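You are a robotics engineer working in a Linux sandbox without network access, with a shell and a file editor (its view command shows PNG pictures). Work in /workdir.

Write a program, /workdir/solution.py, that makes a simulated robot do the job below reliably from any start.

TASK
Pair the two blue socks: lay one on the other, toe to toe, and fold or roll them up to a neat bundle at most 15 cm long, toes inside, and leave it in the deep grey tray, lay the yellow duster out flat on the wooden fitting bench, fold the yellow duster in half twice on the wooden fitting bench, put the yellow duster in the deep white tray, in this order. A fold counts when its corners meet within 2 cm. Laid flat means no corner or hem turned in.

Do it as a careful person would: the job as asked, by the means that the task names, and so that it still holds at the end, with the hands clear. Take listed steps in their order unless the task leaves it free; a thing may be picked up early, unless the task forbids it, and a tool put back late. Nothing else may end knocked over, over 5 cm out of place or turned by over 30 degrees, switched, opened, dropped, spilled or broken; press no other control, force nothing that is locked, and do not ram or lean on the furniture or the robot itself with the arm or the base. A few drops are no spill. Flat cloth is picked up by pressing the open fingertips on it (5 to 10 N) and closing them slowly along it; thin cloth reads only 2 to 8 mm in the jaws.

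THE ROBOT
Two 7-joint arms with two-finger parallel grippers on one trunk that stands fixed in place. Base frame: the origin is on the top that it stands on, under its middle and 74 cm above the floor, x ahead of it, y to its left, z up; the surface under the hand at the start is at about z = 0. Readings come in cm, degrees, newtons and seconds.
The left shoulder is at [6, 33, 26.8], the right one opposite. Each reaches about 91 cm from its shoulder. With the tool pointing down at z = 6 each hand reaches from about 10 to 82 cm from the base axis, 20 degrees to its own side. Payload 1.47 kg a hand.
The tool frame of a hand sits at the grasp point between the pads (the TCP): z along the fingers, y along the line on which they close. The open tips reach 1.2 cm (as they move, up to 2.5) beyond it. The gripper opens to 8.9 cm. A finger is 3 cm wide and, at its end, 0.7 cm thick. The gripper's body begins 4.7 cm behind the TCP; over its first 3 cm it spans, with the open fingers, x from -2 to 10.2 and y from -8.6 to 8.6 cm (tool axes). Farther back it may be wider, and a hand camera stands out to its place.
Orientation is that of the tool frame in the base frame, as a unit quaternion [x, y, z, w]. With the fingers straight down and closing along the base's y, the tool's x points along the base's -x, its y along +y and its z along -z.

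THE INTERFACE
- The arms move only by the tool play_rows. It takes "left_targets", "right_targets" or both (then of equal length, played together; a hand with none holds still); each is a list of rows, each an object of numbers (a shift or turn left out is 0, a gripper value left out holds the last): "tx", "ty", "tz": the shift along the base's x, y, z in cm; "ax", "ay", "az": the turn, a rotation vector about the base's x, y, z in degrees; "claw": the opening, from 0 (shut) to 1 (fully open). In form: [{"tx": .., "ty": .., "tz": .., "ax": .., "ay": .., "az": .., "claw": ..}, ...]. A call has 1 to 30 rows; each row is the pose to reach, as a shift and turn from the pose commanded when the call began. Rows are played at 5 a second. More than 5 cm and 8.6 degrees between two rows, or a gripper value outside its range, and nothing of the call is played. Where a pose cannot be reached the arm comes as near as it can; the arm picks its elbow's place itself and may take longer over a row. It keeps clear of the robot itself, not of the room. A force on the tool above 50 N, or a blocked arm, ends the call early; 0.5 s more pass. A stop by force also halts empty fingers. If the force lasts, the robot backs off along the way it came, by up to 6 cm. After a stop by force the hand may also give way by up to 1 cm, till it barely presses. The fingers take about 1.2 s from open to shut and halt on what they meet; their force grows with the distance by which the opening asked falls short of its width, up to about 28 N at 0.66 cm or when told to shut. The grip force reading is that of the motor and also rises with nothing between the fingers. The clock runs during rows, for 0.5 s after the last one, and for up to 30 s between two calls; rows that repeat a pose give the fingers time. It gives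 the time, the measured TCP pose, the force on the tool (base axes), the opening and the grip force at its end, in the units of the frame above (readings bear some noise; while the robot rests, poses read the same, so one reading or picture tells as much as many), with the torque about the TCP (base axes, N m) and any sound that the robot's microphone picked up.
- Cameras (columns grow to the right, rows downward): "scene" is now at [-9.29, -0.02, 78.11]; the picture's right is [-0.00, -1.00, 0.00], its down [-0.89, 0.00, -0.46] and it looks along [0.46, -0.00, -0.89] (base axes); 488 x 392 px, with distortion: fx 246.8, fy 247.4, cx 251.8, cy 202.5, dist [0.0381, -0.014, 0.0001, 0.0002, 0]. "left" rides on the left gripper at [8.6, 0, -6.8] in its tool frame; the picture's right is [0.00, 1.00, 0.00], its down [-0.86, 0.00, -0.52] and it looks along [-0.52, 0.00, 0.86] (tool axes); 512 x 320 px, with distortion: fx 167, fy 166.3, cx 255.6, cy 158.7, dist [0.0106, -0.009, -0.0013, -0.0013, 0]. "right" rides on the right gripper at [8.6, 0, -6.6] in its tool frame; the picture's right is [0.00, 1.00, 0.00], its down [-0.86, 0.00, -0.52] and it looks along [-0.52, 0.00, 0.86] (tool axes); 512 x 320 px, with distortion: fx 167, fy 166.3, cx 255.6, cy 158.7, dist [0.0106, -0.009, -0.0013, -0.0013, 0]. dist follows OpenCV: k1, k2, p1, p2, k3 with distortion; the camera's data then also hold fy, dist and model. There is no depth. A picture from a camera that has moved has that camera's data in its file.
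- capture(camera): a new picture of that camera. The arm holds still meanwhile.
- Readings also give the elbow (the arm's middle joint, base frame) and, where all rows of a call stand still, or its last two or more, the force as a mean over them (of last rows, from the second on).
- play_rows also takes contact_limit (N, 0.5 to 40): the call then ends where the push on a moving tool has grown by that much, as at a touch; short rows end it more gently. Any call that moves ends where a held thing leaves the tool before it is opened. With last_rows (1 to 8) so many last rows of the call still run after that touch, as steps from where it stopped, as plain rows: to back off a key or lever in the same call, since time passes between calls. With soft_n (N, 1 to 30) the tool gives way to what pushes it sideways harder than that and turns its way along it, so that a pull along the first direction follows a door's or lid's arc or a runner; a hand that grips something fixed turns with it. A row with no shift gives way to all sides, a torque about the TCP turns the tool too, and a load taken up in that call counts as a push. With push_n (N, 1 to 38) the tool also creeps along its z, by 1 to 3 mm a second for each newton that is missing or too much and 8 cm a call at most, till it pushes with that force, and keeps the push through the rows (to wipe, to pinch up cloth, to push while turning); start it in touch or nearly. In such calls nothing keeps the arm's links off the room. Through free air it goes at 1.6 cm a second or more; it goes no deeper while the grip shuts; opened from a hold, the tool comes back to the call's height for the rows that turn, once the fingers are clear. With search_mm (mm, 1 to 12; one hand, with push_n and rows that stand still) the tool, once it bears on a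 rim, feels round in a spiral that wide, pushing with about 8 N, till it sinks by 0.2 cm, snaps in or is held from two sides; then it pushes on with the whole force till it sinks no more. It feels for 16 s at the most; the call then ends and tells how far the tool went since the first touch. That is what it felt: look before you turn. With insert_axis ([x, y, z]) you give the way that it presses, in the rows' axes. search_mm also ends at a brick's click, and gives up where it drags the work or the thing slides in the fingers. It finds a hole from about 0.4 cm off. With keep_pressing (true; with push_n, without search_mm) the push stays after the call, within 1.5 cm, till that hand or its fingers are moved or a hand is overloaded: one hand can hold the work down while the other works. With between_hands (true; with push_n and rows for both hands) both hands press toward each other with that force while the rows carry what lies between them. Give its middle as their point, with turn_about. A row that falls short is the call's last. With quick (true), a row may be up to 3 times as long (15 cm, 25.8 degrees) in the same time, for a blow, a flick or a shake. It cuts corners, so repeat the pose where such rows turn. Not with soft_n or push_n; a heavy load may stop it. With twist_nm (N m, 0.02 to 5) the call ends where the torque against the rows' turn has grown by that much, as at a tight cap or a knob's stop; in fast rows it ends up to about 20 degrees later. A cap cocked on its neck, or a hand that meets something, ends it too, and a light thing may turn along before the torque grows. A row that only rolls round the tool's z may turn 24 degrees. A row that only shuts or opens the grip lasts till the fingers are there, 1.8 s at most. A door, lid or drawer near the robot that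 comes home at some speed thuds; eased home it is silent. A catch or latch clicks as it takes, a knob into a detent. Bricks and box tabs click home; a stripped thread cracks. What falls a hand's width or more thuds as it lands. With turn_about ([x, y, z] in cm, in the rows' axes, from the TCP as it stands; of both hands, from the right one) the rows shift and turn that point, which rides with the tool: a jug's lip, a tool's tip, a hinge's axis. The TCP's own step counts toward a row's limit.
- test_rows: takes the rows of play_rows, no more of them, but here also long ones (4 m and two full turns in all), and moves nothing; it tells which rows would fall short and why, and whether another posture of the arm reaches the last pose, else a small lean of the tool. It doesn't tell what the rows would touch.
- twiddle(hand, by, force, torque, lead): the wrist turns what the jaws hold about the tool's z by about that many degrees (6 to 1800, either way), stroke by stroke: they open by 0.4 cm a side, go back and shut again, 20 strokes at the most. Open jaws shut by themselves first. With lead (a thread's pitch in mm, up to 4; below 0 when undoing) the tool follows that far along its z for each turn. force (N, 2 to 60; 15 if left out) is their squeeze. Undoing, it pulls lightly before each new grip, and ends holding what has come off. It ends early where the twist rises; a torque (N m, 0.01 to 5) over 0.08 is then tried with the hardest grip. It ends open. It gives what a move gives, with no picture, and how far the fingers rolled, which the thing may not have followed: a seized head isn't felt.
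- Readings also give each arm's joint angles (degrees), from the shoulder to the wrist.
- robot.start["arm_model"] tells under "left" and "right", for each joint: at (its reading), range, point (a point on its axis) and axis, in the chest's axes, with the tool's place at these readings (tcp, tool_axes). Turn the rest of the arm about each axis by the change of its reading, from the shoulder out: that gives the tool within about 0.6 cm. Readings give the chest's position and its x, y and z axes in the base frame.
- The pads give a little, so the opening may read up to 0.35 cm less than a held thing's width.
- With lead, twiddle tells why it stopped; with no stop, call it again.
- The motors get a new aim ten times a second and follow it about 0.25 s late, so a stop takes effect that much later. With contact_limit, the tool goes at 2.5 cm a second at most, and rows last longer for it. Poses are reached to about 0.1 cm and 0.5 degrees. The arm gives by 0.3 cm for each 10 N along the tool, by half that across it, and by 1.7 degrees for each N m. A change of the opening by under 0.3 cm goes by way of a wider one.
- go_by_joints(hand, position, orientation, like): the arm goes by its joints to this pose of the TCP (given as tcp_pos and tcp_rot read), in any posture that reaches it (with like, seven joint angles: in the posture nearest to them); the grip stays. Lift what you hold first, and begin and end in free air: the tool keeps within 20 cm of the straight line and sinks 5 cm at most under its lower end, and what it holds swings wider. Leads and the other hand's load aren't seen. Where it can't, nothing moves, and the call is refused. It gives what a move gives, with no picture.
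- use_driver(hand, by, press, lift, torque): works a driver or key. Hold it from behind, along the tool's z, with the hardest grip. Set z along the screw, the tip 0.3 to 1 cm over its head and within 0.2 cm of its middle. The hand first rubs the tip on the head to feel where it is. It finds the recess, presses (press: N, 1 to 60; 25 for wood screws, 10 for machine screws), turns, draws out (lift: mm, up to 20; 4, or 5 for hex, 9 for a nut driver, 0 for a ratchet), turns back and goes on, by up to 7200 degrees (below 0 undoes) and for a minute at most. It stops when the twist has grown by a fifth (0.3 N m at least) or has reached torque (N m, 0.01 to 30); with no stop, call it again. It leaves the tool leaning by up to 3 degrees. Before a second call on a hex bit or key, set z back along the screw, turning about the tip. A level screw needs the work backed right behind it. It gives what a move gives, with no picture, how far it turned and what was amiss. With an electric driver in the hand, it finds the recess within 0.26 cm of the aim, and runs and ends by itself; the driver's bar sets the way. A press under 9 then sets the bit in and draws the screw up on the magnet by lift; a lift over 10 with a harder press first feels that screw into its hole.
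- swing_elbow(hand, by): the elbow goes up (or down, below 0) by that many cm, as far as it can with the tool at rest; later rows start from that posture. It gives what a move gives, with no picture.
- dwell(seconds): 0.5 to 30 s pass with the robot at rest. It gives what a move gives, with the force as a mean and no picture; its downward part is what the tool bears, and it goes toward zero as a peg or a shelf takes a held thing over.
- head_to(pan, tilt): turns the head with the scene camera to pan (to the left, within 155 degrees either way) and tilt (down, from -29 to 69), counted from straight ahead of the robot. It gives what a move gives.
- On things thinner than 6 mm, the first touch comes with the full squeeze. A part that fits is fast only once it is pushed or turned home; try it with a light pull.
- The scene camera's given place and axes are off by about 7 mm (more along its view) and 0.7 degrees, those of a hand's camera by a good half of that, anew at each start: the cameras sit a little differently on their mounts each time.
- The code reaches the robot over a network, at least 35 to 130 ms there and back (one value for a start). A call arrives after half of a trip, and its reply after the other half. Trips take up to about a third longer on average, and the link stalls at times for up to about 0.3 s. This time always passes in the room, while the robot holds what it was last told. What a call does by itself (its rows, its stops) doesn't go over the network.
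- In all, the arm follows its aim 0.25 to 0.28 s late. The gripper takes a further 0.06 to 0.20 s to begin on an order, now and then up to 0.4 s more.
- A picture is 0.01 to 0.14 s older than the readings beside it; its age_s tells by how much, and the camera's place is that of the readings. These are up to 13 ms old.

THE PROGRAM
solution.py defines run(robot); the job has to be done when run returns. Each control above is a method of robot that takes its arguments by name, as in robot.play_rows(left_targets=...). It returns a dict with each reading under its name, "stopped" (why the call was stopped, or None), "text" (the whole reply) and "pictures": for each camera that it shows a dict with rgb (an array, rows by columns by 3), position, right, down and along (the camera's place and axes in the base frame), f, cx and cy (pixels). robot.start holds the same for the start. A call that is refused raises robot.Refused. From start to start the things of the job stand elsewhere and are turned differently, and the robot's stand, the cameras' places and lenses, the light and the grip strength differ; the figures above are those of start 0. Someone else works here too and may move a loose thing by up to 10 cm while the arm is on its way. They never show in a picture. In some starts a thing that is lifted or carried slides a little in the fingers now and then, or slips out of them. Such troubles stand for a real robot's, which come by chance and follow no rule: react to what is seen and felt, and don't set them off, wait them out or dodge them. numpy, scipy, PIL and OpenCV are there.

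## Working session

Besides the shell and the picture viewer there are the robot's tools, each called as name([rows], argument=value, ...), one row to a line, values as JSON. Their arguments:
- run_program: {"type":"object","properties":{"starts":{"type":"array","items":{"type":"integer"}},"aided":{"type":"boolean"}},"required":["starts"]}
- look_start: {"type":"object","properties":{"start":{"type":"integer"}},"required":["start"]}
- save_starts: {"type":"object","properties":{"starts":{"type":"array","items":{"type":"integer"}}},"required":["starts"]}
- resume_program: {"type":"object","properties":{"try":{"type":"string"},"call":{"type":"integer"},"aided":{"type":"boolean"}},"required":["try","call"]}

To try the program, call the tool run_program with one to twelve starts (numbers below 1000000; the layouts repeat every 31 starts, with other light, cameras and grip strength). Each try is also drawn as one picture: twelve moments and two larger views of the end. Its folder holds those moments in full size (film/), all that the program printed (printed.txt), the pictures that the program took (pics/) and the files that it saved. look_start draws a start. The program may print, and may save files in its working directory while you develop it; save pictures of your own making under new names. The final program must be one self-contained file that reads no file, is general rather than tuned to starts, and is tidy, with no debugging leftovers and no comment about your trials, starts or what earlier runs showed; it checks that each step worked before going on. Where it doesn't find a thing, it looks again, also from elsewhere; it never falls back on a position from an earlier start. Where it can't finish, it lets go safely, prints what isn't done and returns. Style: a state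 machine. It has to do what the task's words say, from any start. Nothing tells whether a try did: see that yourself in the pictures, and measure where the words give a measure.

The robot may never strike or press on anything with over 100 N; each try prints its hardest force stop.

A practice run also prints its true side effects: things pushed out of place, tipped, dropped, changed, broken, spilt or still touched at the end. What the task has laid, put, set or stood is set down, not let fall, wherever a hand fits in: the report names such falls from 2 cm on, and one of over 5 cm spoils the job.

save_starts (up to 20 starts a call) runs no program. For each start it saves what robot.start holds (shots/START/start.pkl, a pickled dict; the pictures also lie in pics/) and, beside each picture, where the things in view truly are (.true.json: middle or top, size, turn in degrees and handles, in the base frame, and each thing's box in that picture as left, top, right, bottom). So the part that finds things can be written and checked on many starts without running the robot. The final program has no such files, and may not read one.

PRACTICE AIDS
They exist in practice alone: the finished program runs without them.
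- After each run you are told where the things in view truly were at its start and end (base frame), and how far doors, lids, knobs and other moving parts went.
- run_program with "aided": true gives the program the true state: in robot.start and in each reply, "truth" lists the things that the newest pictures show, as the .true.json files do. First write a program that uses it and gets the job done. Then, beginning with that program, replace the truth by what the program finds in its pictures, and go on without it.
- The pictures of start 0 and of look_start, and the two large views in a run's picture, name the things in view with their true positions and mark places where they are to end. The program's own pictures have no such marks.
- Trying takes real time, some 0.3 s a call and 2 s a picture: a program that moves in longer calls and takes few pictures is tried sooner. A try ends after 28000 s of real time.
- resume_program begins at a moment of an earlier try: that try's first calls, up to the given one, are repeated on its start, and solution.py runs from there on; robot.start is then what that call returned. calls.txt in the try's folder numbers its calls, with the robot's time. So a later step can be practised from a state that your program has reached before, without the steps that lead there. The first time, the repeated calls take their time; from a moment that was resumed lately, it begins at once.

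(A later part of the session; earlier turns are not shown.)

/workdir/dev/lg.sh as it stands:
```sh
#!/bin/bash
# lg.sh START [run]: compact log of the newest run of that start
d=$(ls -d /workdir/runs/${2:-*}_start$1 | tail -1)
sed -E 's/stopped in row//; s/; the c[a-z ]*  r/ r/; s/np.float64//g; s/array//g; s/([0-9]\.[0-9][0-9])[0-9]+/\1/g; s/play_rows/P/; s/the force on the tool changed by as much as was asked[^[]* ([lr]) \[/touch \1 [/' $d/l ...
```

```bash
cd /workdir; cat src/b_vision.py
```

```text
# --------------------------------------------------------------------------------------------
# Pictures
# --------------------------------------------------------------------------------------------

BENCH_SIZE = np.array([134.0, 78.0])
WOOD = np.array([1.21, 1.0, 0.733])     # the bench's red, green and blue in neutral light


class Grid:
    """A square raster on a level plane; rows run along x and columns along y."""

    def __init__(self, centre, half, cell):
        self.cell = cell
        self.origin = np.asarray(centre, float) - half
        steps = np.arange(int(2 * half / cell) + 1) * cell
        self.points = np.stack(np.meshgrid(self.origin[0] + steps, self.origin[1] + steps, indexing="ij"), -1)

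    def sample(self, values, xy, outside=0.0):
        index = np.moveaxis((np.asarray(xy, float) - self.origin) / self.cell, -1, 0)
        flat = ndimage.map_coordinates(values.astype(np.float32), index.reshape(2, -1), order=1, cval=outside)
        return flat.reshape(index.shape[1:])

    def blobs(self, mask, least_area):
        """The connected parts of a mask, largest first."""
        labels, count = ndimage.label(mask)
        areas = np.bincount(labels.ravel(), minlength=count + 1)[1:] * self.cell ** 2
        return [labels == i + 1 for i in np.argsort(-areas) if areas[i] >= least_area]

    def outline(self, mask, spacing):
        """Evenly spaced points anticlockwise round a blob."""
        contours = cv2.findContours(mask.astype(np.uint8), cv2.RETR_EXTERNAL, cv2.CHAIN_APPROX_NONE)[0]
        points = self.origin + max(contours, key=len)[:, 0, ::-1] * self.cell
        points = ndimage.gaussian_filter1d(points, 1.2, axis=0, mode="wrap")
        if cross(points, np.roll(points, -1, axis=0)).sum() < 0:
            points = points[::-1]
        loop = np.vstack([points, points[:1]])
        run = np.r_[0.0, np.cumsum(norm(np.diff(loop, axis=0)))]
        marks = np.linspace(0, run[-1], max(int(run[-1] / spacing), 8), endpoint=False)
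        return np.stack([np.interp(marks, run, loop[:, k]) for k in range(2)], -1)


class View:
    """One picture with the place of its camera."""

    def __init__(self, picture):
        self.rgb = np.asarray(picture["rgb"], np.float32)
        self.position = np.array(picture["position"], float)
        self.axes = np.array([picture["right"], picture["down"], picture["along"]], float)
        self.focal = np.array([picture["f"], picture.get("fy", picture["f"])], float)
        self.middle = np.array([picture["cx"], picture["cy"]], float)
        self.lens = np.array(picture.get("dist", np.zeros(5)), float)
        self.blocked = np.zeros(self.rgb.shape[:2], bool)

    def project(self, points):
        local = (np.asarray(points, float) - self.position) @ self.axes.T
        depth = np.maximum(local[..., 2], 1e-3)
        x, y = local[..., 0] / depth, local[..., 1] / depth
        k1, k2, p1, p2, k3 = self.lens
        r2 = np.minimum(x * x + y * y, 4.5)
        gain = 1 + r2 * (k1 + r2 * (k2 + r2 * k3))
        bent = np.stack([x * gain + 2 * p1 * x * y + p2 * (r2 + 2 * x * x),
                         y * gain + p1 * (r2 + 2 * y * y) + 2 * p2 * x * y], -1)
        return np.where(local[..., 2:] > 0.5, np.clip(bent * self.focal + self.middle, -1e4, 1e4), -1e4)

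    def from_above(self, grid, z):
        """The colours of a level plane as seen from above, and where that plane is in view."""
        points = np.dstack([grid.points, np.full(grid.points.shape[:2], z)])
        pixels = self.project(points).astype(np.float32)
        colours = cv2.remap(cv2.GaussianBlur(self.rgb, (0, 0), 0.6), pixels, None, cv2.INTER_LINEAR)
        seen = cv2.remap((~self.blocked).astype(np.float32), pixels, None, cv2.INTER_LINEAR) > 0.99
        return colours + 4.0, seen

    def balance(self, bench):
        """Takes the colour cast out of the picture, judged by the bench's wood."""
        grid = Grid(bench.centre, 80.0, 1.0)
        colours, seen = self.from_above(grid, 0.0)
        tint = colours / colours[..., 1:2] / WOOD
        wood = seen & (bench.distance(grid.points) < -2.0) & (np.abs(np.log(tint)) < [0.13, 1.0, 0.2]).all(axis=-1)
        if wood.sum() > 100:
            self.rgb = ((self.rgb + 4.0) / np.median(tint[wood], axis=0) - 4.0).astype(np.float32)

    def block(self, balls):
        """Marks the parts of the picture that balls cover."""
        canvas = self.blocked.astype(np.uint8)
        for centre, radius in zip(balls.centres, balls.radii):
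            ray = direction(centre - self.position)
            side = direction(np.cross(ray, self.axes[1]))
            pixels = self.project(centre + 1.05 * radius * unit(np.arange(0.0, 360.0, 30.0)) @ [side, np.cross(ray, side)])
            if pixels.min() > -1e4:
                cv2.fillConvexPoly(canvas, cv2.convexHull(pixels.round().astype(np.int32)), 1)
        self.blocked = canvas > 0

    def block_fingers(self, tcp, rotation, opening):
        """Marks the parts of a hand camera's picture that its own gripper covers."""
        canvas = np.zeros(self.blocked.shape, np.uint8)
        end = finger_length(opening)
        for side in (-1, 1):
            corners = [[x, side * (opening / 2 + y), z] for x in (-1.7, 1.7)
                       for y, z in ((-0.15, end + 0.15), (1.1, end + 0.15), (-0.3, -4.7), (4.4, -4.7), (2.0, end - 2.5))]
            pixels = self.project(tcp + rotation.apply(corners))
            cv2.fillConvexPoly(canvas, cv2.convexHull(pixels.round().astype(np.int32)), 1)
        canvas[int(self.project(tcp + rotation.apply([2.0, 0.0, -4.4]))[1]):] = 1
        self.blocked = canvas > 0

    def mount_error(self, tcp, rotation):
        """How far a hand camera sits from its given place, in tool axes, judged by where its open
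        fingertips appear. None if they do not stand out from what is behind them."""
        def expected(error):
            marks = []
            for side in (-1, 1):
                near = self.project(tcp + rotation.apply([1.43, side * (OPEN / 2 + 0.49), 1.2] - error))
                far = self.project(tcp + rotation.apply([-1.0, side * OPEN / 2, 1.2] - error))
                marks += [near[0], near[1], far[0]]
            return np.array(marks)

        found = []
        for side, (u, v, _) in zip((-1, 1), expected(np.zeros(3)).round().astype(int).reshape(2, 3)):
            window = cv2.GaussianBlur(self.rgb[v - 16:v + 44, u - 28:u + 28].max(axis=2), (0, 0), 0.6)
            window = cv2.resize(window, None, fx=4, fy=4, interpolation=cv2.INTER_CUBIC)
            dark, light = np.percentile(window, [12, 60])
            labels, _ = ndimage.label(window < (dark + light) / 2)
            if light < 1.6 * dark or not labels[-1].any():
                return None
            rows, columns = np.nonzero(labels == np.bincount(labels[-1])[1:].argmax() + 1)
            innermost = columns.max() + 1 if side < 0 else columns.min()
            found += [(columns[rows < rows.min() + 10].mean() + 0.5) / 4 + u - 28.5,
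                      rows.min() / 4 + v - 16.5, innermost / 4 + u - 28.5]
        fit = least_squares(lambda error: expected(error) - found, np.zeros(3))
        return fit.x if np.abs(fit.fun).max() < 1.5 and norm(fit.x) < 2.0 else None


def is_yellow(colours):
    red, green, blue = np.moveaxis(colours, -1, 0)
    fair = (green > 1.9 * blue) & (red < 1.55 * green) & (red > green) & (red > 35)
    return ndimage.binary_propagation(fair & (green > 2.25 * blue), mask=fair)


def is_blue(colours):
    red, green, blue = np.moveaxis(colours, -1, 0)
    sure = (blue > 1.42 * red) & (blue > 1.17 * green) & (blue > 30)
    sure = ndimage.binary_opening(sure, iterations=2)
    return ndimage.binary_dilation(sure, iterations=4, mask=blue > red)


@dataclass
class Corner:
    """A corner of an outline."""
    xy: np.ndarray
    inward: np.ndarray      # along its bisector
    angle: float
    legs: tuple             # how far the outline runs straight before and after it
    blunt: float            # how far the outline stays from the point
    index: int

    def quality(self):
        """Near 1 for a sharp right angle with straight sides, as a cloth's own corner has."""
        sides = np.clip(np.array(self.legs) / 6.0, 0.0, 1.0) ** 0.7
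        return float(np.exp(-((self.angle - 88) / 20) ** 2 - (max(self.blunt - 0.3, 0.0) / 0.45) ** 2) * sides.prod())


class Shape:
    """A patch of cloth as seen from above."""
    SPACING = 0.2           # of the outline's points
    SPAN = 9                # points to either side over which an angle is taken

    def __init__(self, grid, mask, seen):
        self.grid, self.mask, self.seen = grid, ndimage.binary_fill_holes(mask), seen
        self.points = grid.points[self.mask]
        self.area = len(self.points) * grid.cell ** 2
        self.centre = self.points.mean(axis=0)
        self.outline = grid.outline(self.mask, self.SPACING)
        self.unseen = grid.sample(ndimage.binary_erosion(seen, iterations=3), self.outline) < 0.5
        self.whole = not self.unseen.any()
        self.box = Box.around(self.outline)

    def cut_at_notches(self):
        """The patches that it falls into when it is cut between its two sharpest notches."""
        angles = self.angles()
        notches = np.nonzero(angles == ndimage.maximum_filter1d(angles, 25, mode="wrap"))[0]
        ends = self.outline[notches[np.argsort(-angles[notches])[:2]]]
        ends = (ends + 0.5 * direction(ends - ends.mean(axis=0)) - self.grid.origin) / self.grid.cell
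        mask = cv2.line(self.mask.astype(np.uint8), *map(tuple, ends[[0, -1], ::-1].round().astype(int).tolist()), 0, 2)
        return [Shape(self.grid, blob, self.seen) for blob in self.grid.blobs(mask > 0, 25.0)]

    def distance(self, xy):
        """How far points are outside it; below zero inside."""
        cells = ndimage.distance_transform_edt(~self.mask) - ndimage.distance_transform_edt(self.mask)
        return self.grid.sample(cells * self.grid.cell, xy, outside=50.0)

    def end(self, outward):
        """Where the outline crosses the line that leads outward from the middle."""
        along, across = turned(self.points - self.centre, -heading(outward)).T
        return self.centre + outward * along[np.abs(across) < 1.5].max()

    def extent(self, along):
        """Its length along a direction and its width across that."""
        return np.ptp(turned(self.outline, -heading(along)), axis=0)

    def arc(self, index, start, end):
        """The outline from start to end cm after the point with this index."""
        first, last = round(start / self.SPACING), round(end / self.SPACING)
        step = 1 if last >= first else -1
        return self.outline[(index + np.arange(first, last + step, step)) % len(self.outline)]

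    def straight_run(self, index, sign):
        length = 2.0
        while length < 40:
            points = self.arc(index, sign * 0.7, sign * (length + 0.5))
            middle, along = fit_line(points)
            if np.abs(cross(points - middle, along)).max() > 0.2 + 0.01 * length:
                break
            length += 0.5
        return length

    def angles(self):
        """The inner angle at each point of the outline."""
        before, after = (np.roll(self.outline, shift, axis=0) - self.outline for shift in (self.SPAN, -self.SPAN))
        return (heading(before) - heading(after)) % 360

    def corners(self, widest=140.0):
        angles, span = self.angles(), self.SPAN
        sharpest = angles == ndimage.minimum_filter1d(angles, 2 * span + 1, mode="wrap")
        hidden = ndimage.maximum_filter1d(self.unseen.astype(int), 2 * span + 1, mode="wrap") > 0
        found = []
        for i in np.nonzero(sharpest & (angles < widest) & ~hidden)[0]:
            legs = [self.straight_run(i, sign) for sign in (-1, 1)]
            back, ahead = (fit_line(self.arc(i, sign * 0.7, sign * min(max(leg - 0.5, 2.0), 4.5)))
                           for sign, leg in zip((-1, 1), legs))
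            point = meet(back, ahead)
            blunt = float(norm(self.arc(i, -1.5, 1.5) - point).min())
            found.append(Corner(point if blunt < 0.7 else self.outline[i], direction(back[1] + ahead[1]),
                                (heading(back[1]) - heading(ahead[1])) % 360, tuple(legs), blunt, int(i)))
        return found


def cloth_in(view, colour, around, z=0.3, half=34.0, least_area=25.0):
    """The patches of a colour within a square on the bench, largest first."""
    grid = Grid(around, half, 0.1)
    colours, seen = view.from_above(grid, z)
    return [Shape(grid, blob, seen) for blob in grid.blobs(colour(colours) & seen, least_area)]


def shift_since(shape, view, colour, near):
    """How far a shape's outline round a point is out in a newer picture; None if it is not there."""
    grid = Grid(near, 9.0, 0.1)
    colours, seen = view.from_above(grid, 0.3)
    mask = ndimage.binary_opening(colour(colours) & seen, iterations=2)
    distance = ndimage.distance_transform_edt(~(mask & ndimage.binary_dilation(seen & ~mask))) * grid.cell
    points = shape.outline[norm(shape.outline - near) < norm(shape.outline - near).min() + 3.5]
    points = points[grid.sample(ndimage.binary_erosion(seen, iterations=6), points) > 0.5]
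    if len(points) < 10 or not mask.any():
        return None
    shifts = Grid(np.zeros(2), 1.5, 0.1).points.reshape(-1, 2)
    misfit = np.minimum(grid.sample(distance, points + shifts[:, None], 1.0), 1.0).mean(axis=1)
    best = (misfit + 0.06 * norm(shifts)).argmin()
    return shifts[best] if misfit[best] < 0.5 else None


def square_corners(shape):
    """The corners, in order, of a patch that has four square corners and straight sides; else None."""
    corners = sorted(sorted(shape.corners(), key=Corner.quality)[-4:], key=lambda corner: corner.index)
    if not shape.whole or len(corners) < 4 or min(corner.quality() for corner in corners) < 0.45:
        return None
    points = np.array([corner.xy for corner in corners])
    sides = np.roll(points, -1, axis=0) - points
    dents = cross(direction(sides)[:, None], shape.outline - points[:, None]).min(axis=0)
    return corners if np.abs(dents).max() < 1.3 else None


class Sock:
    """The middle line of a sock, or of two that lie on each other: from the toe by the bend to the cuff."""

    def __init__(self, shape, toward_cuff=None):
        self.shape, box = shape, shape.box
        along, across = box.local(shape.points).T
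        marks = np.linspace(-1, 1, 15) * max(box.size[0] / 2 - 5.0, 1.0)
        slices = [across[np.abs(along - mark) < 0.5] for mark in marks]
        line = box.centre + turned(np.c_[marks, [piece.mean() for piece in slices]], box.angle)
        halves = fit_line(line[5::-1]), fit_line(line[-6:])
        self.bend = meet(*halves) if abs(cross(halves[0][1], halves[1][1])) > 0.4 else line[7]
        ends = []
        for _, outward in halves:
            out = (shape.points - self.bend) @ outward
            blunt = np.sum(out > out.max() - 2.5) if toward_cuff is None else outward @ toward_cuff
            ends.append((blunt, outward, self.bend + outward * out.max()))
        (_, self.foot, self.toe), (_, self.leg, self.cuff) = sorted(ends, key=lambda end: end[0])
        self.chord = direction(self.cuff - self.toe)
        self.heel_side = np.sign(cross(self.chord, self.bend - self.toe))      # 1 on the chord's left
        self.length = norm(self.toe - self.bend) + norm(self.cuff - self.bend)
        self.width = max(np.ptp(piece) for piece in slices)

    def on_foot(self, back, aside):
        """The point that lies so far back from the toe, and so far from the middle line toward the sole."""
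        return self.toe - self.foot * back - left_of(self.foot) * self.heel_side * aside


class Surfaces:
    """Where a level plane in a picture shows cloth, wood, or something grey or white."""

    def __init__(self, view, grid, z):
        colours, seen = view.from_above(grid, z)
        self.cloth = seen & (is_yellow(colours) | is_blue(colours))
        bare = seen & ~self.cloth & (colours.max(axis=-1) > 30)
        self.warmth = np.log(colours[..., 0] / colours[..., 2])
        self.brightness = colours[..., 1]
        self.wood = bare & (self.warmth > np.percentile(np.r_[self.warmth[bare], 0.5], 88) - 0.3)
        self.plain = bare & ~self.wood


def bench_in(views):
    """The rectangle of the wooden top that the robot stands on, from the head's pictures. It is
    fitted to the wood's edges together with the error in the camera's mounting."""
    grid = Grid((20.0, 10.0), 115.0, 0.5)
    woods = [ndimage.binary_opening(Surfaces(view, grid, 0.0).wood, iterations=3) for view in views]
    parts = grid.blobs(ndimage.binary_dilation(np.any(woods, axis=0), iterations=4), 3000.0)
    if not parts:
        return None
    rough = Box.around(grid.points[parts[0] & np.any(woods, axis=0)])
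    rays = []
    for view, wood in zip(views, woods):
        edge = grid.points[ndimage.binary_dilation(~wood) & wood & ndimage.binary_erosion(view.from_above(grid, 0.0)[1], iterations=3)]
        edge = edge[np.abs(rough.distance(edge)) < 9.0][::3]
        rays.append((np.c_[edge, np.zeros(len(edge))] - view.position) @ view.axes.T)

    def misfit(x, tolerance):
        bench, shift, twist = Box(x[:2], x[2], BENCH_SIZE), x[3:6], Rotation.from_rotvec(x[6:], degrees=True)
        parts = [x[3:] * tolerance * 0.4] * 8
        for view, local in zip(views, rays):
            origin, ray = view.position + shift @ view.axes, twist.apply(local) @ view.axes
            parts.append(bench.distance(origin[:2] - ray[:, :2] * origin[2] / ray[:, 2:]))
        return np.concatenate(parts)

    x = np.r_[rough.centre, rough.angle, np.zeros(6)]
    for tolerance in (4.0, 2.0, 1.0):
        x = least_squares(misfit, x, loss="arctan", f_scale=tolerance, args=(tolerance,)).x
    return Box(x[:2], x[2], BENCH_SIZE)


def tray_gone(view, tray):
    """Whether a picture shows the bench's wood where a tray should be."""
    grid = Grid(tray.centre, 30.0, 0.4)
    wood = ndimage.binary_opening(Surfaces(view, grid, TRAY_HEIGHT).wood, iterations=2)
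    return np.sum(wood & (tray.distance(grid.points) < -1.5)) * grid.cell ** 2 > 12.0


def trays_in(view, bench, around):
    """The trays that a hand's picture shows near a point, each as (how white it is, its rim)."""
    grid = Grid(around, 42.0, 0.4)
    rim, foot = Surfaces(view, grid, TRAY_HEIGHT), Surfaces(view, grid, 0.0)
    on_bench = bench.distance(grid.points) < 1.0
    plain = rim.plain & on_bench & ~foot.wood
    inside = (plain - 3.0 * rim.wood - 0.7 * foot.wood - 1.0 * ~on_bench).astype(np.float32)
    outside = (rim.wood | foot.wood).astype(np.float32)
    offsets, trays = Grid(np.zeros(2), 18.0, grid.cell).points, []
    for _ in range(2):
        fits = []
        for angle in np.arange(0.0, 90.0, 2.5):
            beyond = Box(np.zeros(2), angle, np.full(2, TRAY_SIDE)).distance(offsets)
            score = sum(cv2.filter2D(values, -1, part.astype(np.float32), borderType=cv2.BORDER_CONSTANT)
                        for values, part in ((inside, beyond < 0), (outside, (beyond >= 0) & (beyond < 1.6))))
            fits.append((score.max(), Box(grid.points.reshape(-1, 2)[score.argmax()], angle, np.full(2, TRAY_SIDE))))
        tray = max(fits, key=lambda fit: fit[0])[1]
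        within = tray.distance(grid.points) < -0.5
        if plain[within].mean() < max(0.5 * (~rim.cloth[within]).mean(), 0.15) or rim.wood[within].mean() > 0.05:
            break
        near, floor = rim.wood & (tray.distance(grid.points) < 12.0), plain & (tray.distance(grid.points) < -2.0)
        brighter = np.percentile(rim.brightness[floor], 70) / np.median(rim.brightness[near])
        warmer = np.median(rim.warmth[floor]) - np.median(rim.warmth[near])
        trays.append(((brighter - 1.28) / 0.2 + (warmer + 0.51) / 0.05, tray))
        inside[within] = -3.0
    return trays
```

```bash
cd /workdir; cat dev/v_q.py dev/t1.py dev/v_raw.py; for s in 1 19; do echo "--- $s"; W=260 dev/lg.sh $s 029 | awk '/== stow_duster/{p=1} p' | grep -v "like" | head -48 | sed -E 's/ E\[[^]]*\] J\[[^]]*\]//; s/ M\[[^]]*\]//'; done
```

```text
exec(open('/workdir/dev/t1.py').read())
import os
exec(open('/workdir/dev/v_socks.py').read().split("if __name__")[0].split('\n',1)[1])
# v_q.py starts: each fold 2 as a row: before, the close-ups, after
ims=[]; run=os.environ.get('R','*'); pat=os.environ.get('P','fold_in_quarter'); n=int(os.environ.get('N',3))
def over(f):
    v=pv(f); sh=cloth_in(v,is_yellow,v.position[:2]); half=17 if sh[0].area>330 else 12
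    im,px=top(v,sh[0].box.centre,half,z=0.8,cell=half/100)
    for c in truth_after(f,'yell'):
        for j,p in enumerate(c): cv2.circle(im,px(p),2,[(255,0,0),(0,255,0),(0,0,255),(0,0,0)][j],-1)
    text(im,f'{s} {os.path.basename(f)[:3]}'); return im[:200,:200]
for a in sys.argv[1:]:
    s=a.split(':')[0]; fs=views(s,'*',run); idx=[i for i,f in enumerate(fs) if pat in f and pat not in fs[i-1]]
    for k,i in enumerate(idx):
        if ':' in a and k!=int(a.split(':')[1]): continue
        j=i
        while j<len(fs) and pat in fs[j]: j+=1
        row=[over([f for f in fs[:i] if 'inspect' in f][-1])]+[np.clip(pv(f).rgb[70:270,141:371],0,255).astype(np.uint8) for f in (fs[i+1:j] if 'quarter' in pat else [fs[i+1]]+fs[j-2:j])[:n]]
        row+=[np.zeros((200,230,3),np.uint8)]*(n+1-len(row))+[over(fs[j]) if j<len(fs) else np.zeros((200,200,3),np.uint8)]; ims.append(np.hstack(row))
tile(ims,1 if len(ims)<5 else 2)
import sys,json,glob; 
src=''.join(open(f).read() for f in sorted(glob.glob('/workdir/src/[a-y]_*.py'))); exec(src)
np.set_printoptions(precision=2,suppress=True,linewidth=160)
def loadv(f):
    p=json.load(open(f[:-4]+'.json')); p['rgb']=cv2.imread(f)[:,:,::-1].copy(); return View(p)
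def top(view,centre,half=20,z=0.3,cell=0.1):
    g=Grid(centre,half,cell); c,seen=view.from_above(g,z); im=np.clip(c-4,0,255).astype(np.uint8)[::-1,::-1].copy()
    im[~seen[::-1,::-1]]//=2
    n=im.shape[0]-1
    px=lambda p:(int(round(n-(p[1]-g.origin[1])/cell)),int(round(n-(p[0]-g.origin[0])/cell)))
    return im,px
def tile(ims,cols,out='/workdir/view/a.png'):
    h=max(i.shape[0] for i in ims); w=max(i.shape[1] for i in ims)
    ims=[np.pad(i,((0,h-i.shape[0]),(0,w-i.shape[1]),(0,0))) for i in ims]
    while len(ims)%cols: ims.append(np.zeros_like(ims[0]))
    cv2.imwrite(out,np.vstack([np.hstack(ims[i:i+cols]) for i in range(0,len(ims),cols)])[:,:,::-1])
def text(im,t,p=(3,12),c=(255,0,0)): cv2.putText(im,t,p,0,0.42,c,1,cv2.LINE_AA)
def show_duster(v,around,half=21,cell=0.1):
    sh=cloth_in(v,is_yellow,around)
    if not sh: return top(v,around,half,cell=cell)[0]
    s=sh[0]; im,px=top(v,s.box.centre,half,cell=cell)
    for c in s.corners():
        cv2.circle(im,px(c.xy),2,(255,0,0),-1); text(im,f'{c.quality():.2f} {c.angle:.0f}',(px(c.xy)[0]-30,px(c.xy)[1]-5),(0,0,160))
    text(im,f'{s.area:.0f} {s.whole}'); return im
import pickle
def pv(f):
    d=pickle.load(open(f,'rb')); v=View.__new__(View); v.__dict__.update(d); v.rgb=v.rgb.astype(np.float32); v.blocked=np.unpackbits(d['blocked'])[:v.rgb.shape[0]*v.rgb.shape[1]].reshape(v.rgb.shape[:2])>0; return v
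def views(start,pat,run='*'):
    d=sorted(glob.glob(f'/workdir/runs/{run}_start{start}'))[-1]; return sorted(glob.glob(f'{d}/views/{pat}.pkl'))
exec(open('/workdir/dev/t1.py').read())
import os
# v_raw.py cols start:pattern ...: raw pictures
cols=int(sys.argv[1]); ims=[]; sc=float(os.environ.get('S',0.75))
for a in sys.argv[2:]:
    s,p=a.split(':')
    for f in views(s,p if '*' in p else p+'*',os.environ.get('R','*')):
        v=pv(f); im=cv2.resize(np.clip(v.rgb*float(os.environ.get('G',1)),0,255).astype(np.uint8),None,fx=sc,fy=sc,interpolation=cv2.INTER_AREA); text(im,f'{s} {os.path.basename(f)[:-4]}'); ims.append(im)
tile(ims,cols)
--- 1
== stow_duster
[295] P 1 r4 t601.0   l [31.63,8.47,28.28] F[-0.2,-0.6,0.6] w6.5 g0.2
[296] go_by_joints  r3 t602.6   l [41.33,0.92,12.97] F[-0.7,0.5,0.2] w6.5 g0.1
[297] capture  r1 t  left
     T blue [[21.9, 83.0, 0.6], [39.4, 70.2, 0.2], [59.4, 80.1, 0.3], [55.7, 86.7, 0.6]] top 1.0 open 1.0
     T blue [[21.9, 71.3, 0.6], [39.4, 58.5, 0.2], [59.4, 68.4, 0.3], [55.7, 75.0, 0.6]] top 1.0 open 1.0
     T yell [[40.5, 14.7, 0.3], [40.5, 15.8, 0.7], [40.6, 16.6, 1.2], [40.5, 15.6, 2.0]] top 3.8 open 0.28
[298] P 3 r2 t604.0   l [41.26,1.24,6.26] F[0.3,0.3,0.5] w6.5 g0.1
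[299] P 12 r10 t606.8  10 (left hand): touch l [41.02,1.12,3.43] F[0.3,0.5,2.4] w6.49 g0.6
[300] P 4 r7 t608.2   l [41.18,0.94,2.59] F[-0.2,-0.3,7.1] w6.56 g0.9
[301] P 16 r32 t612.6   l [40.45,2.61,3.32] F[1.2,-1.8,8.6] w1.15 g27.3
HELD 1.15
[302] capture  r2 t  left
     T blue [[21.9, 83.0, 0.6], [39.4, 70.2, 0.2], [59.4, 80.1, 0.3], [55.7, 86.7, 0.6]] top 1.0 open 1.0
     T blue [[21.9, 71.3, 0.6], [39.4, 58.5, 0.2], [59.4, 68.4, 0.3], [55.7, 75.0, 0.6]] top 1.0 open 1.0
     T yell [[40.5, 14.8, 0.3], [40.6, 15.8, 0.8], [40.6, 16.6, 1.2], [40.6, 15.6, 2.0]] top 4.3 open 0.25
[303] P 12 r20 t615.9   l [38.61,6.29,17.38] F[-0.6,0.3,-0.9] w1.12 g26.7
[304] go_by_joints  r19 t619.0   l [32.04,46.98,22.35] F[0.6,-0.3,0.9] w1.09 g25.6
[305] capture  r2 t  left
     T blue [[21.9, 83.0, 0.6], [39.4, 70.2, 0.2], [59.4, 80.1, 0.3], [55.7, 86.7, 0.6]] top 1.0 open 1.0
     T blue [[21.9, 71.3, 0.6], [39.4, 58.5, 0.2], [59.4, 68.4, 0.3], [55.7, 75.0, 0.6]] top 1.0 open 1.0
     T yell [[37.9, 45.7, 8.3], [37.7, 46.3, 7.6], [38.1, 46.8, 7.7], [38.6, 48.2, 9.7]] top 23.1 open 0.09
[306] P 26 r42 t625.1   l [29.75,29.81,4.37] F[-0.3,4.6,4.4] w1.12 g26.1
[307] capture  r2 t  left
     T blue [[21.9, 83.0, 0.6], [39.4, 70.2, 0.2], [59.4, 80.1, 0.3], [55.7, 86.7, 0.6]] top 1.0 open 1.0
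     T blue [[21.9, 71.3, 0.6], [39.4, 58.5, 0.2], [59.4, 68.4, 0.3], [55.7, 75.0, 0.6]] top 1.0 open 1.0
     T yell [[37.7, 40.0, 0.7], [37.2, 40.9, 1.2], [37.2, 41.2, 1.7], [35.9, 30.9, 3.5]] top 5.8 open 0.22
[308] P 7 r18 t627.7   l [29.45,28.34,4.27] F[-0.4,0.9,3.1] w3.98 g1.2
[309] capture  r2 t  left
     T blue [[21.9, 83.0, 0.6], [39.4, 70.2, 0.2], [59.4, 80.1, 0.3], [55.7, 86.7, 0.6]] top 1.0 open 1.0
     T blue [[21.9, 71.3, 0.6], [39.4, 58.5, 0.2], [59.4, 68.4, 0.3], [55.7, 75.0, 0.6]] top 1.0 open 1.0
     T yell [[37.7, 39.7, 0.7], [37.2, 40.6, 1.2], [37.2, 40.9, 1.7], [35.6, 30.1, 3.4]] top 5.8 open 0.26
[310] P 5 r9 t629.6   l [29.24,28.37,14.26] F[0.0,0.3,0.6] w3.95 g0.1
CPU 0.8
== inspect_duster3
[311] P 1 r3 t631.8   l [29.17,28.36,13.08] F[0.1,-0.5,-0.2] w8.9 g0.0
[312] go_by_joints  r2 t633.4   l [23.27,33.48,27.6] F[0.1,-0.1,0.1] w8.9 g0.1
[313] capture  r1 t  left
     T blue [[21.9, 83.0, 0.6], [39.4, 70.2, 0.2], [59.4, 80.1, 0.3], [55.7, 86.7, 0.6]] top 1.0 open 1.0
     T blue [[21.9, 71.3, 0.6], [39.4, 58.5, 0.2], [59.4, 68.4, 0.3], [55.7, 75.0, 0.6]] top 1.0 open 1.0
     T yell [[37.7, 39.7, 0.7], [37.2, 40.6, 1.2], [37.2, 40.9, 1.7], [35.6, 30.2, 3.3]] top 5.8 open 0.26
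AX ([30.5, 33.7], 83.4, 84.7, -6.2, 29.9, 28.1)
SEEN [(211, [16.1, 14.1], 19.7)]
== probe
OFFS [[1.1, 0.0], [0.3, 0.6], [0.0, 0.6], [10.8, 1.0]]
[314] P 1 r3 t635.2   l [23.03,33.35,28.87] F[0.1,-0.4,-0.5] w1.7 g1.3
[315] go_by_joints  r5 t637.5   l [36.68,39.9,13.16] F[1.4,-0.2,0.3] w0.3 g0.1
[316] capture  r1 t  left
--- 19
== stow_duster
[309] P 1 r3 t615.1   r [43.16,-34.55,28.31] F[-0.3,-0.3,0.4] w6.44 g0.1
[310] go_by_joints  r4 t617.5   r [42.74,-22.3,13.0] F[0.4,-0.3,-0.6] w6.44 g0.0
[311] capture  r1 t  right
     T blue [[21.9, 63.0, 0.6], [39.3, 50.2, 0.2], [59.4, 60.1, 0.3], [55.6, 66.7, 0.6]] top 1.0 open 1.0
     T blue [[21.9, 51.3, 0.6], [39.3, 38.5, 0.2], [59.4, 48.4, 0.3], [55.6, 55.0, 0.6]] top 1.0 open 1.0
     T yell [[53.9, -30.0, 2.3], [53.6, -30.8, 0.3], [54.8, -30.7, 0.9], [54.5, -31.1, 1.4]] top 3.8 open 0.27
[312] P 3 r2 t618.9   r [42.7,-22.56,6.39] F[0.1,0.3,-0.6] w6.44 g0.1
[313] P 12 r8 t621.5  10 (right hand): touch r [42.84,-22.44,3.42] F[-0.1,0.6,4.0] w6.48 g0.3
[314] P 4 r6 t623.0   r [42.78,-22.28,2.61] F[-1.3,-0.2,8.9] w6.54 g2.6
[315] P 16 r24 t627.1   r [43.55,-24.0,3.18] F[-0.4,1.6,5.8] w1.71 g27.4
HELD 1.71
[316] capture  r2 t  right
     T blue [[21.9, 63.0, 0.6], [39.3, 50.2, 0.2], [59.4, 60.1, 0.3], [55.6, 66.7, 0.6]] top 1.0 open 1.0
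     T blue [[21.9, 51.3, 0.6], [39.3, 38.5, 0.2], [59.4, 48.4, 0.3], [55.6, 55.0, 0.6]] top 1.0 open 1.0
     T yell [[54.0, -29.8, 2.3], [53.8, -30.8, 0.3], [55.0, -30.6, 0.9], [54.6, -31.1, 1.4]] top 3.9 open 0.24
[317] P 11 r15 t630.1   r [44.98,-27.24,16.06] F[0.0,-0.3,0.2] w1.71 g27.7
[318] go_by_joints  r13 t632.6   r [41.05,14.45,21.01] F[0.1,-0.4,-0.2] w1.15 g24.9
[319] capture  r2 t  right
     T blue [[21.9, 63.0, 0.6], [39.3, 50.2, 0.2], [59.4, 60.1, 0.3], [55.6, 66.7, 0.6]] top 1.0 open 1.0
     T blue [[21.9, 51.3, 0.6], [39.3, 38.5, 0.2], [59.4, 48.4, 0.3], [55.6, 55.0, 0.6]] top 1.0 open 1.0
     T yell [[47.5, 20.0, 11.6], [43.4, 20.4, 6.3], [45.0, 20.7, 7.1], [45.7, 20.2, 8.5]] top 21.1 open 0.1
[320] P 24 r31 t638.2   r [27.96,22.94,4.75] F[3.3,-2.5,5.7] w1.12 g24.1
[321] capture  r2 t  right
     T blue [[21.9, 63.0, 0.6], [39.3, 50.2, 0.2], [59.4, 60.1, 0.3], [55.6, 66.7, 0.6]] top 1.0 open 1.0
     T blue [[21.9, 51.3, 0.6], [39.3, 38.5, 0.2], [59.4, 48.4, 0.3], [55.6, 55.0, 0.6]] top 1.0 open 1.0
     T yell [[39.2, 24.8, 2.6], [40.7, 22.2, 0.7], [41.0, 23.5, 1.3], [40.7, 23.6, 1.9]] top 4.8 open 0.23
[322] P 7 r18 t641.3   r [26.54,23.88,4.28] F[1.0,-1.6,2.9] w4.05 g0.3
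[323] capture  r2 t  right
     T blue [[21.9, 63.0, 0.6], [39.3, 50.2, 0.2], [59.4, 60.1, 0.3], [55.6, 66.7, 0.6]] top 1.0 open 1.0
     T blue [[21.9, 51.3, 0.6], [39.3, 38.5, 0.2], [59.4, 48.4, 0.3], [55.6, 55.0, 0.6]] top 1.0 open 1.0
     T yell [[39.0, 25.2, 2.6], [40.6, 22.3, 0.7], [40.9, 23.7, 1.3], [40.6, 23.8, 1.9]] top 4.4 open 0.26
[324] P 6 r7 t643.3   r [26.47,23.8,14.08] F[0.6,0.1,-0.2] w4.0 g0.1
CPU 0.7
== inspect_duster3
[325] go_by_joints  r4 t646.9   r [34.61,-27.95,13.4] F[0.3,-1.2,0.4] w4.0 g0.0
[326] go_by_joints  r3 t648.8   r [24.67,-55.21,13.38] F[-0.5,-0.3,-0.8] w4.0 g0.1
[327] go_by_joints  r3 t651.9   l [27.34,15.11,27.6] F[0.0,0.0,-0.3] w8.87 g0.1
[328] capture  r1 t  left
     T blue [[21.9, 63.0, 0.6], [39.3, 50.2, 0.2], [59.4, 60.1, 0.3], [55.6, 66.7, 0.6]] top 1.0 open 1.0
     T blue [[21.9, 51.3, 0.6], [39.3, 38.5, 0.2], [59.4, 48.4, 0.3], [55.6, 55.0, 0.6]] top 1.0 open 1.0
     T yell [[39.0, 25.3, 2.6], [40.6, 22.3, 0.7], [40.9, 23.7, 1.3], [40.6, 23.8, 1.9]] top 4.3 open 0.26
AX ([31.3, 21.4], 59.2, -35.3, 54.3, 28.0, 29.9)
SEEN [(207, [15.3, 14.5], 19.5)]
== probe
OFFS [[2.9, 0.0], [-0.0, 1.8], [0.5, 0.4], [0.8, 0.5]]
[329] P 1 r3 t653.7   l [27.25,14.89,28.71] F[0.5,0.8,0.7] w1.42 g1.4
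[330] go_by_joints  r6 t657.4   l [40.11,23.39,13.18] F[-0.4,-0.3,-1.1] w0.44 g0.0
```

```bash
cd /workdir; R=029 S=0.75 python dev/v_raw.py 4 1:294 1:302 1:305 1:313 19:308 19:316 19:319 19:328; ls runs/029_start1/views | sed -n '/29[0-9]/p'; ls runs/029_start1 runs/029_start1/film
```

```text
291_left_probe.pkl
294_left_inspect_duster2.pkl
297_left_stow_duster.pkl
runs/029_start1:
calls.txt
film
film.png
log.txt
pics
printed.txt
solution.py
views

runs/029_start1/film:
00_0s.png
01_27s.png
02_54s.png
03_93s.png
04_122s.png
05_159s.png
06_199s.png
07_249s.png
08_319s.png
09_450s.png
10_555s.png
11_648s.png
```

View /workdir/view/a.png

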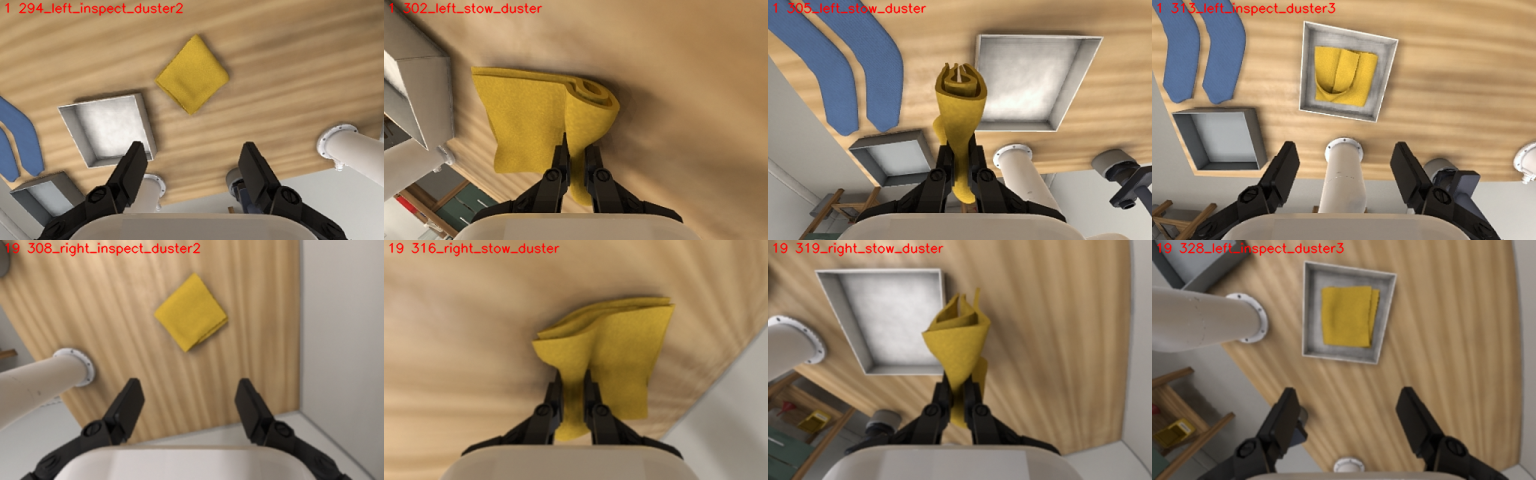

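```bash
cd /workdir; cat dev/t_st.py; cat dev/rep.py; ls runs | sed 's/_start.*//' | uniq -c | tr '\n' ';'; for r in 020 021 022 023 024 025 026 027 028; do d=$(ls -d runs/${r}_start* | head -1); echo $r $(grep -h "^QUARTERED" $d/solution.py) $(grep -A4 "def stow_duster" $d/solution.py | tail -3 | tr -s ' ' | cut -c1-150); done
```

```text
import sys,glob,json,re,numpy as np
# moving corners of the second fold at each picture, relative to the hand: (u, v, z)
N=lambda v:np.linalg.norm(v,axis=-1)
for run in sys.argv[1:]:
  for d in sorted(glob.glob(f'/workdir/runs/{run}_start*'),key=lambda d:int(d.split('start')[1])):
    state='';prev=None;S=[];hand=None;held=None
    for line in open(d+'/log.txt'):
        m=re.search(r' ([lr]) (\[[^]]*\]) F',line)
        if m and state=='fold_in_quarter': hand=np.array(json.loads(m[2]))
        if line.startswith('=='):
            state=line[3:].strip()
            if state=='fold_in_quarter': prev=last; S=[]
        elif line.startswith('HELD') and 'quarter' in state: held=line[5:].strip()
        elif line.startswith('     T yell'):
            last=np.array(json.loads(line[12:line.index(' top')]))
            if state=='fold_in_quarter': S.append((last,hand))
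        elif line.startswith('SEEN') and state=='inspect_duster2' and prev is not None:
            mv=N((last-prev)[:,:2]); c=np.argsort(-mv)[:2]; f=np.argsort(-mv)[2:]
            l4,l3=c[np.argsort(prev[c,2])]
            u=prev[f,:2].mean(0)-prev[c,:2].mean(0); u/=N(u); v=np.array([-u[1],u[0]]); v*=np.sign(v@(S[1][1]-prev[l3])[:2])
            P=lambda a:'%4.1f,%4.1f,%4.1f'%(a[:2]@u,a[:2]@v,a[2])
            print(d[-11:].replace('_start',':').strip('/'),'w',held,*[f'| L3 {P(c[l3]-h*[1,1,0])} L4 {P(c[l4]-h*[1,1,0])}' for c,h in S[1:]+[(last,S[-2][1])]])
            prev=None
import sys,glob,json,re,numpy as np,os
# rep.py RUN [starts]: one block per start with the true measures at each inspection
run=sys.argv[1]; only=os.environ.get('ONLY','')
dirs=sorted(glob.glob(f'/workdir/runs/{run}_start*'),key=lambda d:int(d.split('start')[1]))
N=lambda v:np.linalg.norm(v,axis=-1)
for d in dirs:
    s=int(d.split('start')[1])
    if sys.argv[2:] and str(s) not in sys.argv[2:]: continue
    out=[]; blue=[]; yell=None; state=''; t=0
    for line in open(d+'/log.txt'):
        if line.startswith('=='): state=line[3:].strip()
        elif line.startswith('['):
            m=re.search(r' t([\d.]+)',line); t=m[1] if m else t
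            if 'capture' in line: blue=[]
        elif line.startswith('     T'):
            c=np.array(json.loads(line[12:line.index(' top')])); top,op=float(line.split()[-3]),float(line.split()[-1])
            if 'T blue' in line: blue.append((c,top))
            else: yell=(c,top,op)
        elif line.startswith('SEEN'):
            seen=eval(line[5:]); sz='+'.join(f'{a}:{b[0]}x{b[1]}'+(f'/{c}' if 'socks' in state and state[-1]>'2' else '') for a,b,c in seen)
            if 'socks' in state and len(blue)==2 and state[-1]!='0' and only!='d':
                a,b=blue[0][0][:,:2],blue[1][0][:,:2]
                if state[-1]=='1':
                    if blue[0][0][:,2].mean()>blue[1][0][:,2].mean(): lo=1
                    else: lo=0
                a,b=blue[lo][0][:,:2],blue[1-lo][0][:,:2]
                o=a[2:].mean(0); w=(a[2]-a[3])/N(a[2]-a[3]); l=np.array([-w[1],w[0]]); l*=np.sign(l@(a[0]+b[0]-2*o)) if state[-1]<'3' else np.sign(-l[0]*w[1]+l[1]*w[0])*hand
                if state[-1]=='1': hand=np.sign(-l[0]*w[1]+l[1]*w[0])
                f=lambda p:'(%.1f,%.1f)'%((p-o)@l,(p-o)@w)
                x=f'S{state[-1]} {sz}'
                if state[-1]=='1': x+=f' toe{f(b[0]-a[0]+o)} cuff{f(b[2:].mean(0))}'
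                else: x+=f' T{f(a[0])}{f(b[0])}'
                if state[-1]>'2': x+=f' H{f(a[1])}'
                out.append(x)
            elif 'duster' in state and yell and only!='s':
                c=yell[0][:,:2]; D=N(c[:,None]-c); k=state[-1]
                if k=='0': out.append(f'D0 {yell[2]}'+(f' {sz}' if yell[2]>.9 else ''))
                elif k=='1': out.append(f'D1 {sz} m'+','.join(f'{x:.1f}' for x in np.sort(D[np.triu_indices(4,1)])[:2]))
                else:
                    if k=='2': order=np.argsort(yell[0][:,2])
                    a=np.radians((ax[1]-ax[2]+45)%90-45+ax[2]); u=np.array([np.cos(a),np.sin(a)]); v=np.array([-u[1],u[0]]); v*=np.sign(v@(c.mean(0)-ax[0])); e=c[order[1:]]-c[order[0]]
                    out.append(f'D{k} {sz} m{D.max():.1f} u'+','.join(f'{x:.1f}' for x in e@u)+' v'+','.join(f'{x:.1f}' for x in e@v)+f' top{yell[1]}')
        elif line.startswith('VAR ') and line[4]=='{':
            v=eval(line[4:]); t_=[]
            for k,x in v.items():
                if only=='d' and k not in('HALVED','QUARTERED','REDO1','REDO2') or only=='s' and k in('HALVED','QUARTERED','REDO1','REDO2'): continue
                t_.append(k[:4]+':'+(','.join(f'{a[0]}{b}' for a,b in x.items() if a not in('wipe','height','jaws')) if isinstance(x,dict) else str(x)))
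            if t_ and not os.environ.get('NOVAR'): out.append('\n   '+' '.join(t_))
        elif line.startswith('FORCED') and only!='s': out.append('FORCED')
        elif line.startswith('AX'): ax=eval(line[3:])
        elif line.startswith('SETBACK'): out.append(f'!{state}: {line[8:70].strip()}')
        elif line.startswith('ROOM') and os.environ.get('ROOM'): out.append(line.strip().replace('np.float64',''))
        elif re.match(r'\w*Error',line): out.append(line.strip()[:90])
    print(s,f'(L{s%31},{t}s)',' | '.join(out))
      1 004;      4 005;      2 006;     12 007;      8 008;      8 009;     12 010;      1 011;      1 012;      2 014;      2 015;     12 016;      1 017;     12 018;      1 019;      4 020;      3 021;      8 022;      6 023;      1 024;      1 025;     12 026;     12 027;     12 028;     12 029;020
021 self.find("duster") return None
022 self.stage["duster"] = 3 return self.inspect_duster
023 self.stage["duster"] = 3 return self.inspect_duster
024 self.stage["duster"] = 3 return self.inspect_duster
025 self.stage["duster"] = 3 return self.inspect_duster
026 QUARTERED = Flap(bite=5.5, top=3.0, press=0.4, thickness=2.0, height=1.8) self.stage["duster"] = 3 return self.inspect_duster
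027 QUARTERED = Flap(bite=5.5, top=3.0, press=0.4, thickness=2.0, height=1.8) self.stage["duster"] = 3 return self.inspect_duster
028 QUARTERED = Flap(bite=5.5, top=3.0, press=0.4, thickness=2.0, height=1.8) inward = unit(wrap(self.shapes[0].box.angle, heading(-self.folds[1]), 90.0)) swing = self.stow("duster", QUARTERED, inward, "white", QUARTERED.aside __pycache__ dev pics runs shots solution.py src src_v1 src_v2 src_v3 src_v4 start0 view np.sign(cross(inward, self.folds[0]))) self.folds = [turned(over, swing) for over in self.folds]
```

```bash
cd /workdir; for r in 023 026 027 028; do echo RUN $r; ONLY=d python dev/rep.py $r 2>&1 | tr '|' '\n' | grep -E "^ *D[23]|QUAR" | sed -E 's/ top[0-9.]+//' | cut -c1-110 | head -64 | paste -sd'|' | sed 's/| *D2/\n D2/g' | cut -c1-260; done 2>&1 | grep -E "RUN|D3" | head -70
```

```text
RUN 023
RUN 026
RUN 027
 D2 230:15.7x15.4 m3.3 u0.2,-0.6,-3.1 v0.9,0.9,0.7 | D3 272:22.7x14.6 m14.7 u4.5,14.6,11.6 v-2.8,-1.9,-1.3
 D2 236:17.0x14.6 m5.0 u0.0,0.1,-4.3 v1.9,1.4,-0.6 | D3 211:15.8x14.3 m4.6 u2.4,3.8,-0.8 v2.0,0.4,0.9
 D2 217:15.4x14.6 m1.3 u0.2,0.1,-1.0 v0.1,-0.1,-0.6 | D3 206:15.9x14.3 m1.6 u0.4,0.1,-1.2 v0.6,1.2,1.1
 D2 171:16.2x16.2 m12.6 u-2.2,-11.9,-8.8 v1.7,4.1,5.9 | D3 250:20.0x17.1 m16.4 u-12.3,-12.8,-15.7 v-0.2,-4.8,-4.8
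 D2 218:15.5x14.8 m1.8 u0.4,0.6,-1.1 v0.1,-0.5,-1.1 | D3 208:15.0x14.9 m4.8 u4.8,4.2,3.5 v0.2,1.8,1.8
RUN 028
 D2 229:15.7x15.3 m4.5 u-0.3,0.7,-3.5 v0.5,-0.3,-1.8 | D3 219:16.1x15.6 m4.6 u0.2,0.4,-4.2 v0.8,0.1,0.0 | D3 223:16.4x15.7 m4.6 u0.2,0.4,-4.2 v0.8,0.1,0.1 | D3 221:16.2x15.7 m4.6 u0.2,0.4,-4.2 v0.8,0.1,0.0 |   HALV:a2,b5,l45,s4.5 QUAR:b6.5,a0 
 D2 221:15.2x15.1 m2.4 u0.6,0.7,-1.6 v0.3,0.1,-0.8 | D3 218:15.4x15.1 m2.5 u1.0,0.5,-1.5 v0.7,1.0,0.3|   HALV:a0,b5,l45,s4.5 QUAR:b5.5,a2 
 D2 218:15.4x14.8 m1.7 u0.0,0.6,-0.9 v0.2,0.1,-0.8 | D3 230:16.5x15.3 m4.5 u4.4,3.7,1.9 v0.9,1.4,1.1 | D3 231:16.6x15.3 m4.5 u4.4,3.7,1.9 v0.9,1.4,1.1 | D3 231:16.6x15.4 m4.5 u4.4,3.7,1.9 v0.9,1.4,1.1 | D3 231:16.6x15.3 m4.5 u4.4,3.7,1.9 v0.9,1.4,1.1 | D3 231:
 D2 230:15.6x15.3 m1.6 u-0.1,1.0,-0.6 v0.6,0.6,0.6 | D3 220:15.4x14.7 m2.5 u-0.0,-0.4,-1.9 v0.6,1.3,1.6 | D3 220:15.4x14.7 m2.5 u-0.0,-0.4,-1.9 v0.6,1.3,1.6 | D3 220:15.4x14.7 m2.5 u-0.0,-0.4,-1.9 v0.6,1.3,1.6 | D3 220:15.4x14.7 m2.5 u-0.0,-0.4,-1.9 v0.6,1.3,1
 D2 219:15.2x14.8 m3.3 u-0.5,-0.4,-3.2 v1.1,1.0,-0.6 | D3 207:15.7x15.2 m2.4 u-0.1,0.7,-1.7 v1.3,-0.0,-0.1 |   HALV:a0,b5,l25,s5.2 QUAR:b5.5,a0 
 D2 234:16.7x14.7 m2.5 u0.6,0.9,-1.5 v-2.1,-0.3,-0.6 | D3 217:15.9x14.2 m3.1 u0.4,0.4,-2.1 v-1.7,0.1,0.1 | D3 217:15.9x14.1 m3.1 u0.4,0.4,-2.1 v-1.7,0.1,0.1 | D3 217:15.9x14.2 m3.1 u0.4,0.4,-2.1 v-1.7,0.1,0.1 | D3 218:15.9x14.1 m3.1 u0.4,0.4,-2.1 v-1.7,0.1,0.1
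 D2 227:15.4x15.4 m3.5 u-0.9,-0.3,-3.5 v1.3,0.6,0.1 | D3 225:17.9x14.4 m6.8 u3.9,4.3,0.0 v4.2,5.3,6.4 |   HALV:a0,b5,l0,s5.6 QUAR:b5.5,a2 |   HALV:a0,b6,l45,s5.2 QUAR:b5.5,a0 
 D2 223:15.6x15.3 m1.7 u-0.3,0.9,-0.8 v0.3,-0.4,-0.8 | D3 242:18.4x18.2 m14.2 u11.0,9.7,8.2 v-9.1,-4.2,-3.5 | D3 241:18.3x18.2 m14.2 u11.0,9.7,8.2 v-9.1,-4.2,-3.5 | D3 242:18.3x18.2 m14.2 u11.0,9.7,8.2 v-9.1,-4.2,-3.5 | D3 242:18.3x18.2 m14.2 u11.0,9.7,8.2 v-9
 D2 238:16.3x16.1 m4.1 u-2.8,-1.1,-3.5 v2.2,-1.5,1.3 | D3 228:16.1x15.7 m3.9 u-2.7,-1.4,-3.6 v2.2,-0.9,1.6 |   HALV:a0,b5,l25,s5.2 QUAR:b4.5,a0 
 D2 222:15.6x14.6 m1.7 u0.1,-0.4,-1.6 v0.3,0.7,-0.1 | D3 217:16.2x15.1 m2.5 u-1.5,-0.4,0.5 v-1.4,-0.3,0.0 |   HALV:a2,b5,l0,s5.6 QUAR:b6.5,a2 
 D2 225:16.5x14.4 m3.7 u-0.4,0.9,-2.8 v1.1,0.0,0.4 | D3 215:15.9x14.9 m2.8 u-0.2,0.5,-2.1 v1.1,-0.2,0.9
```

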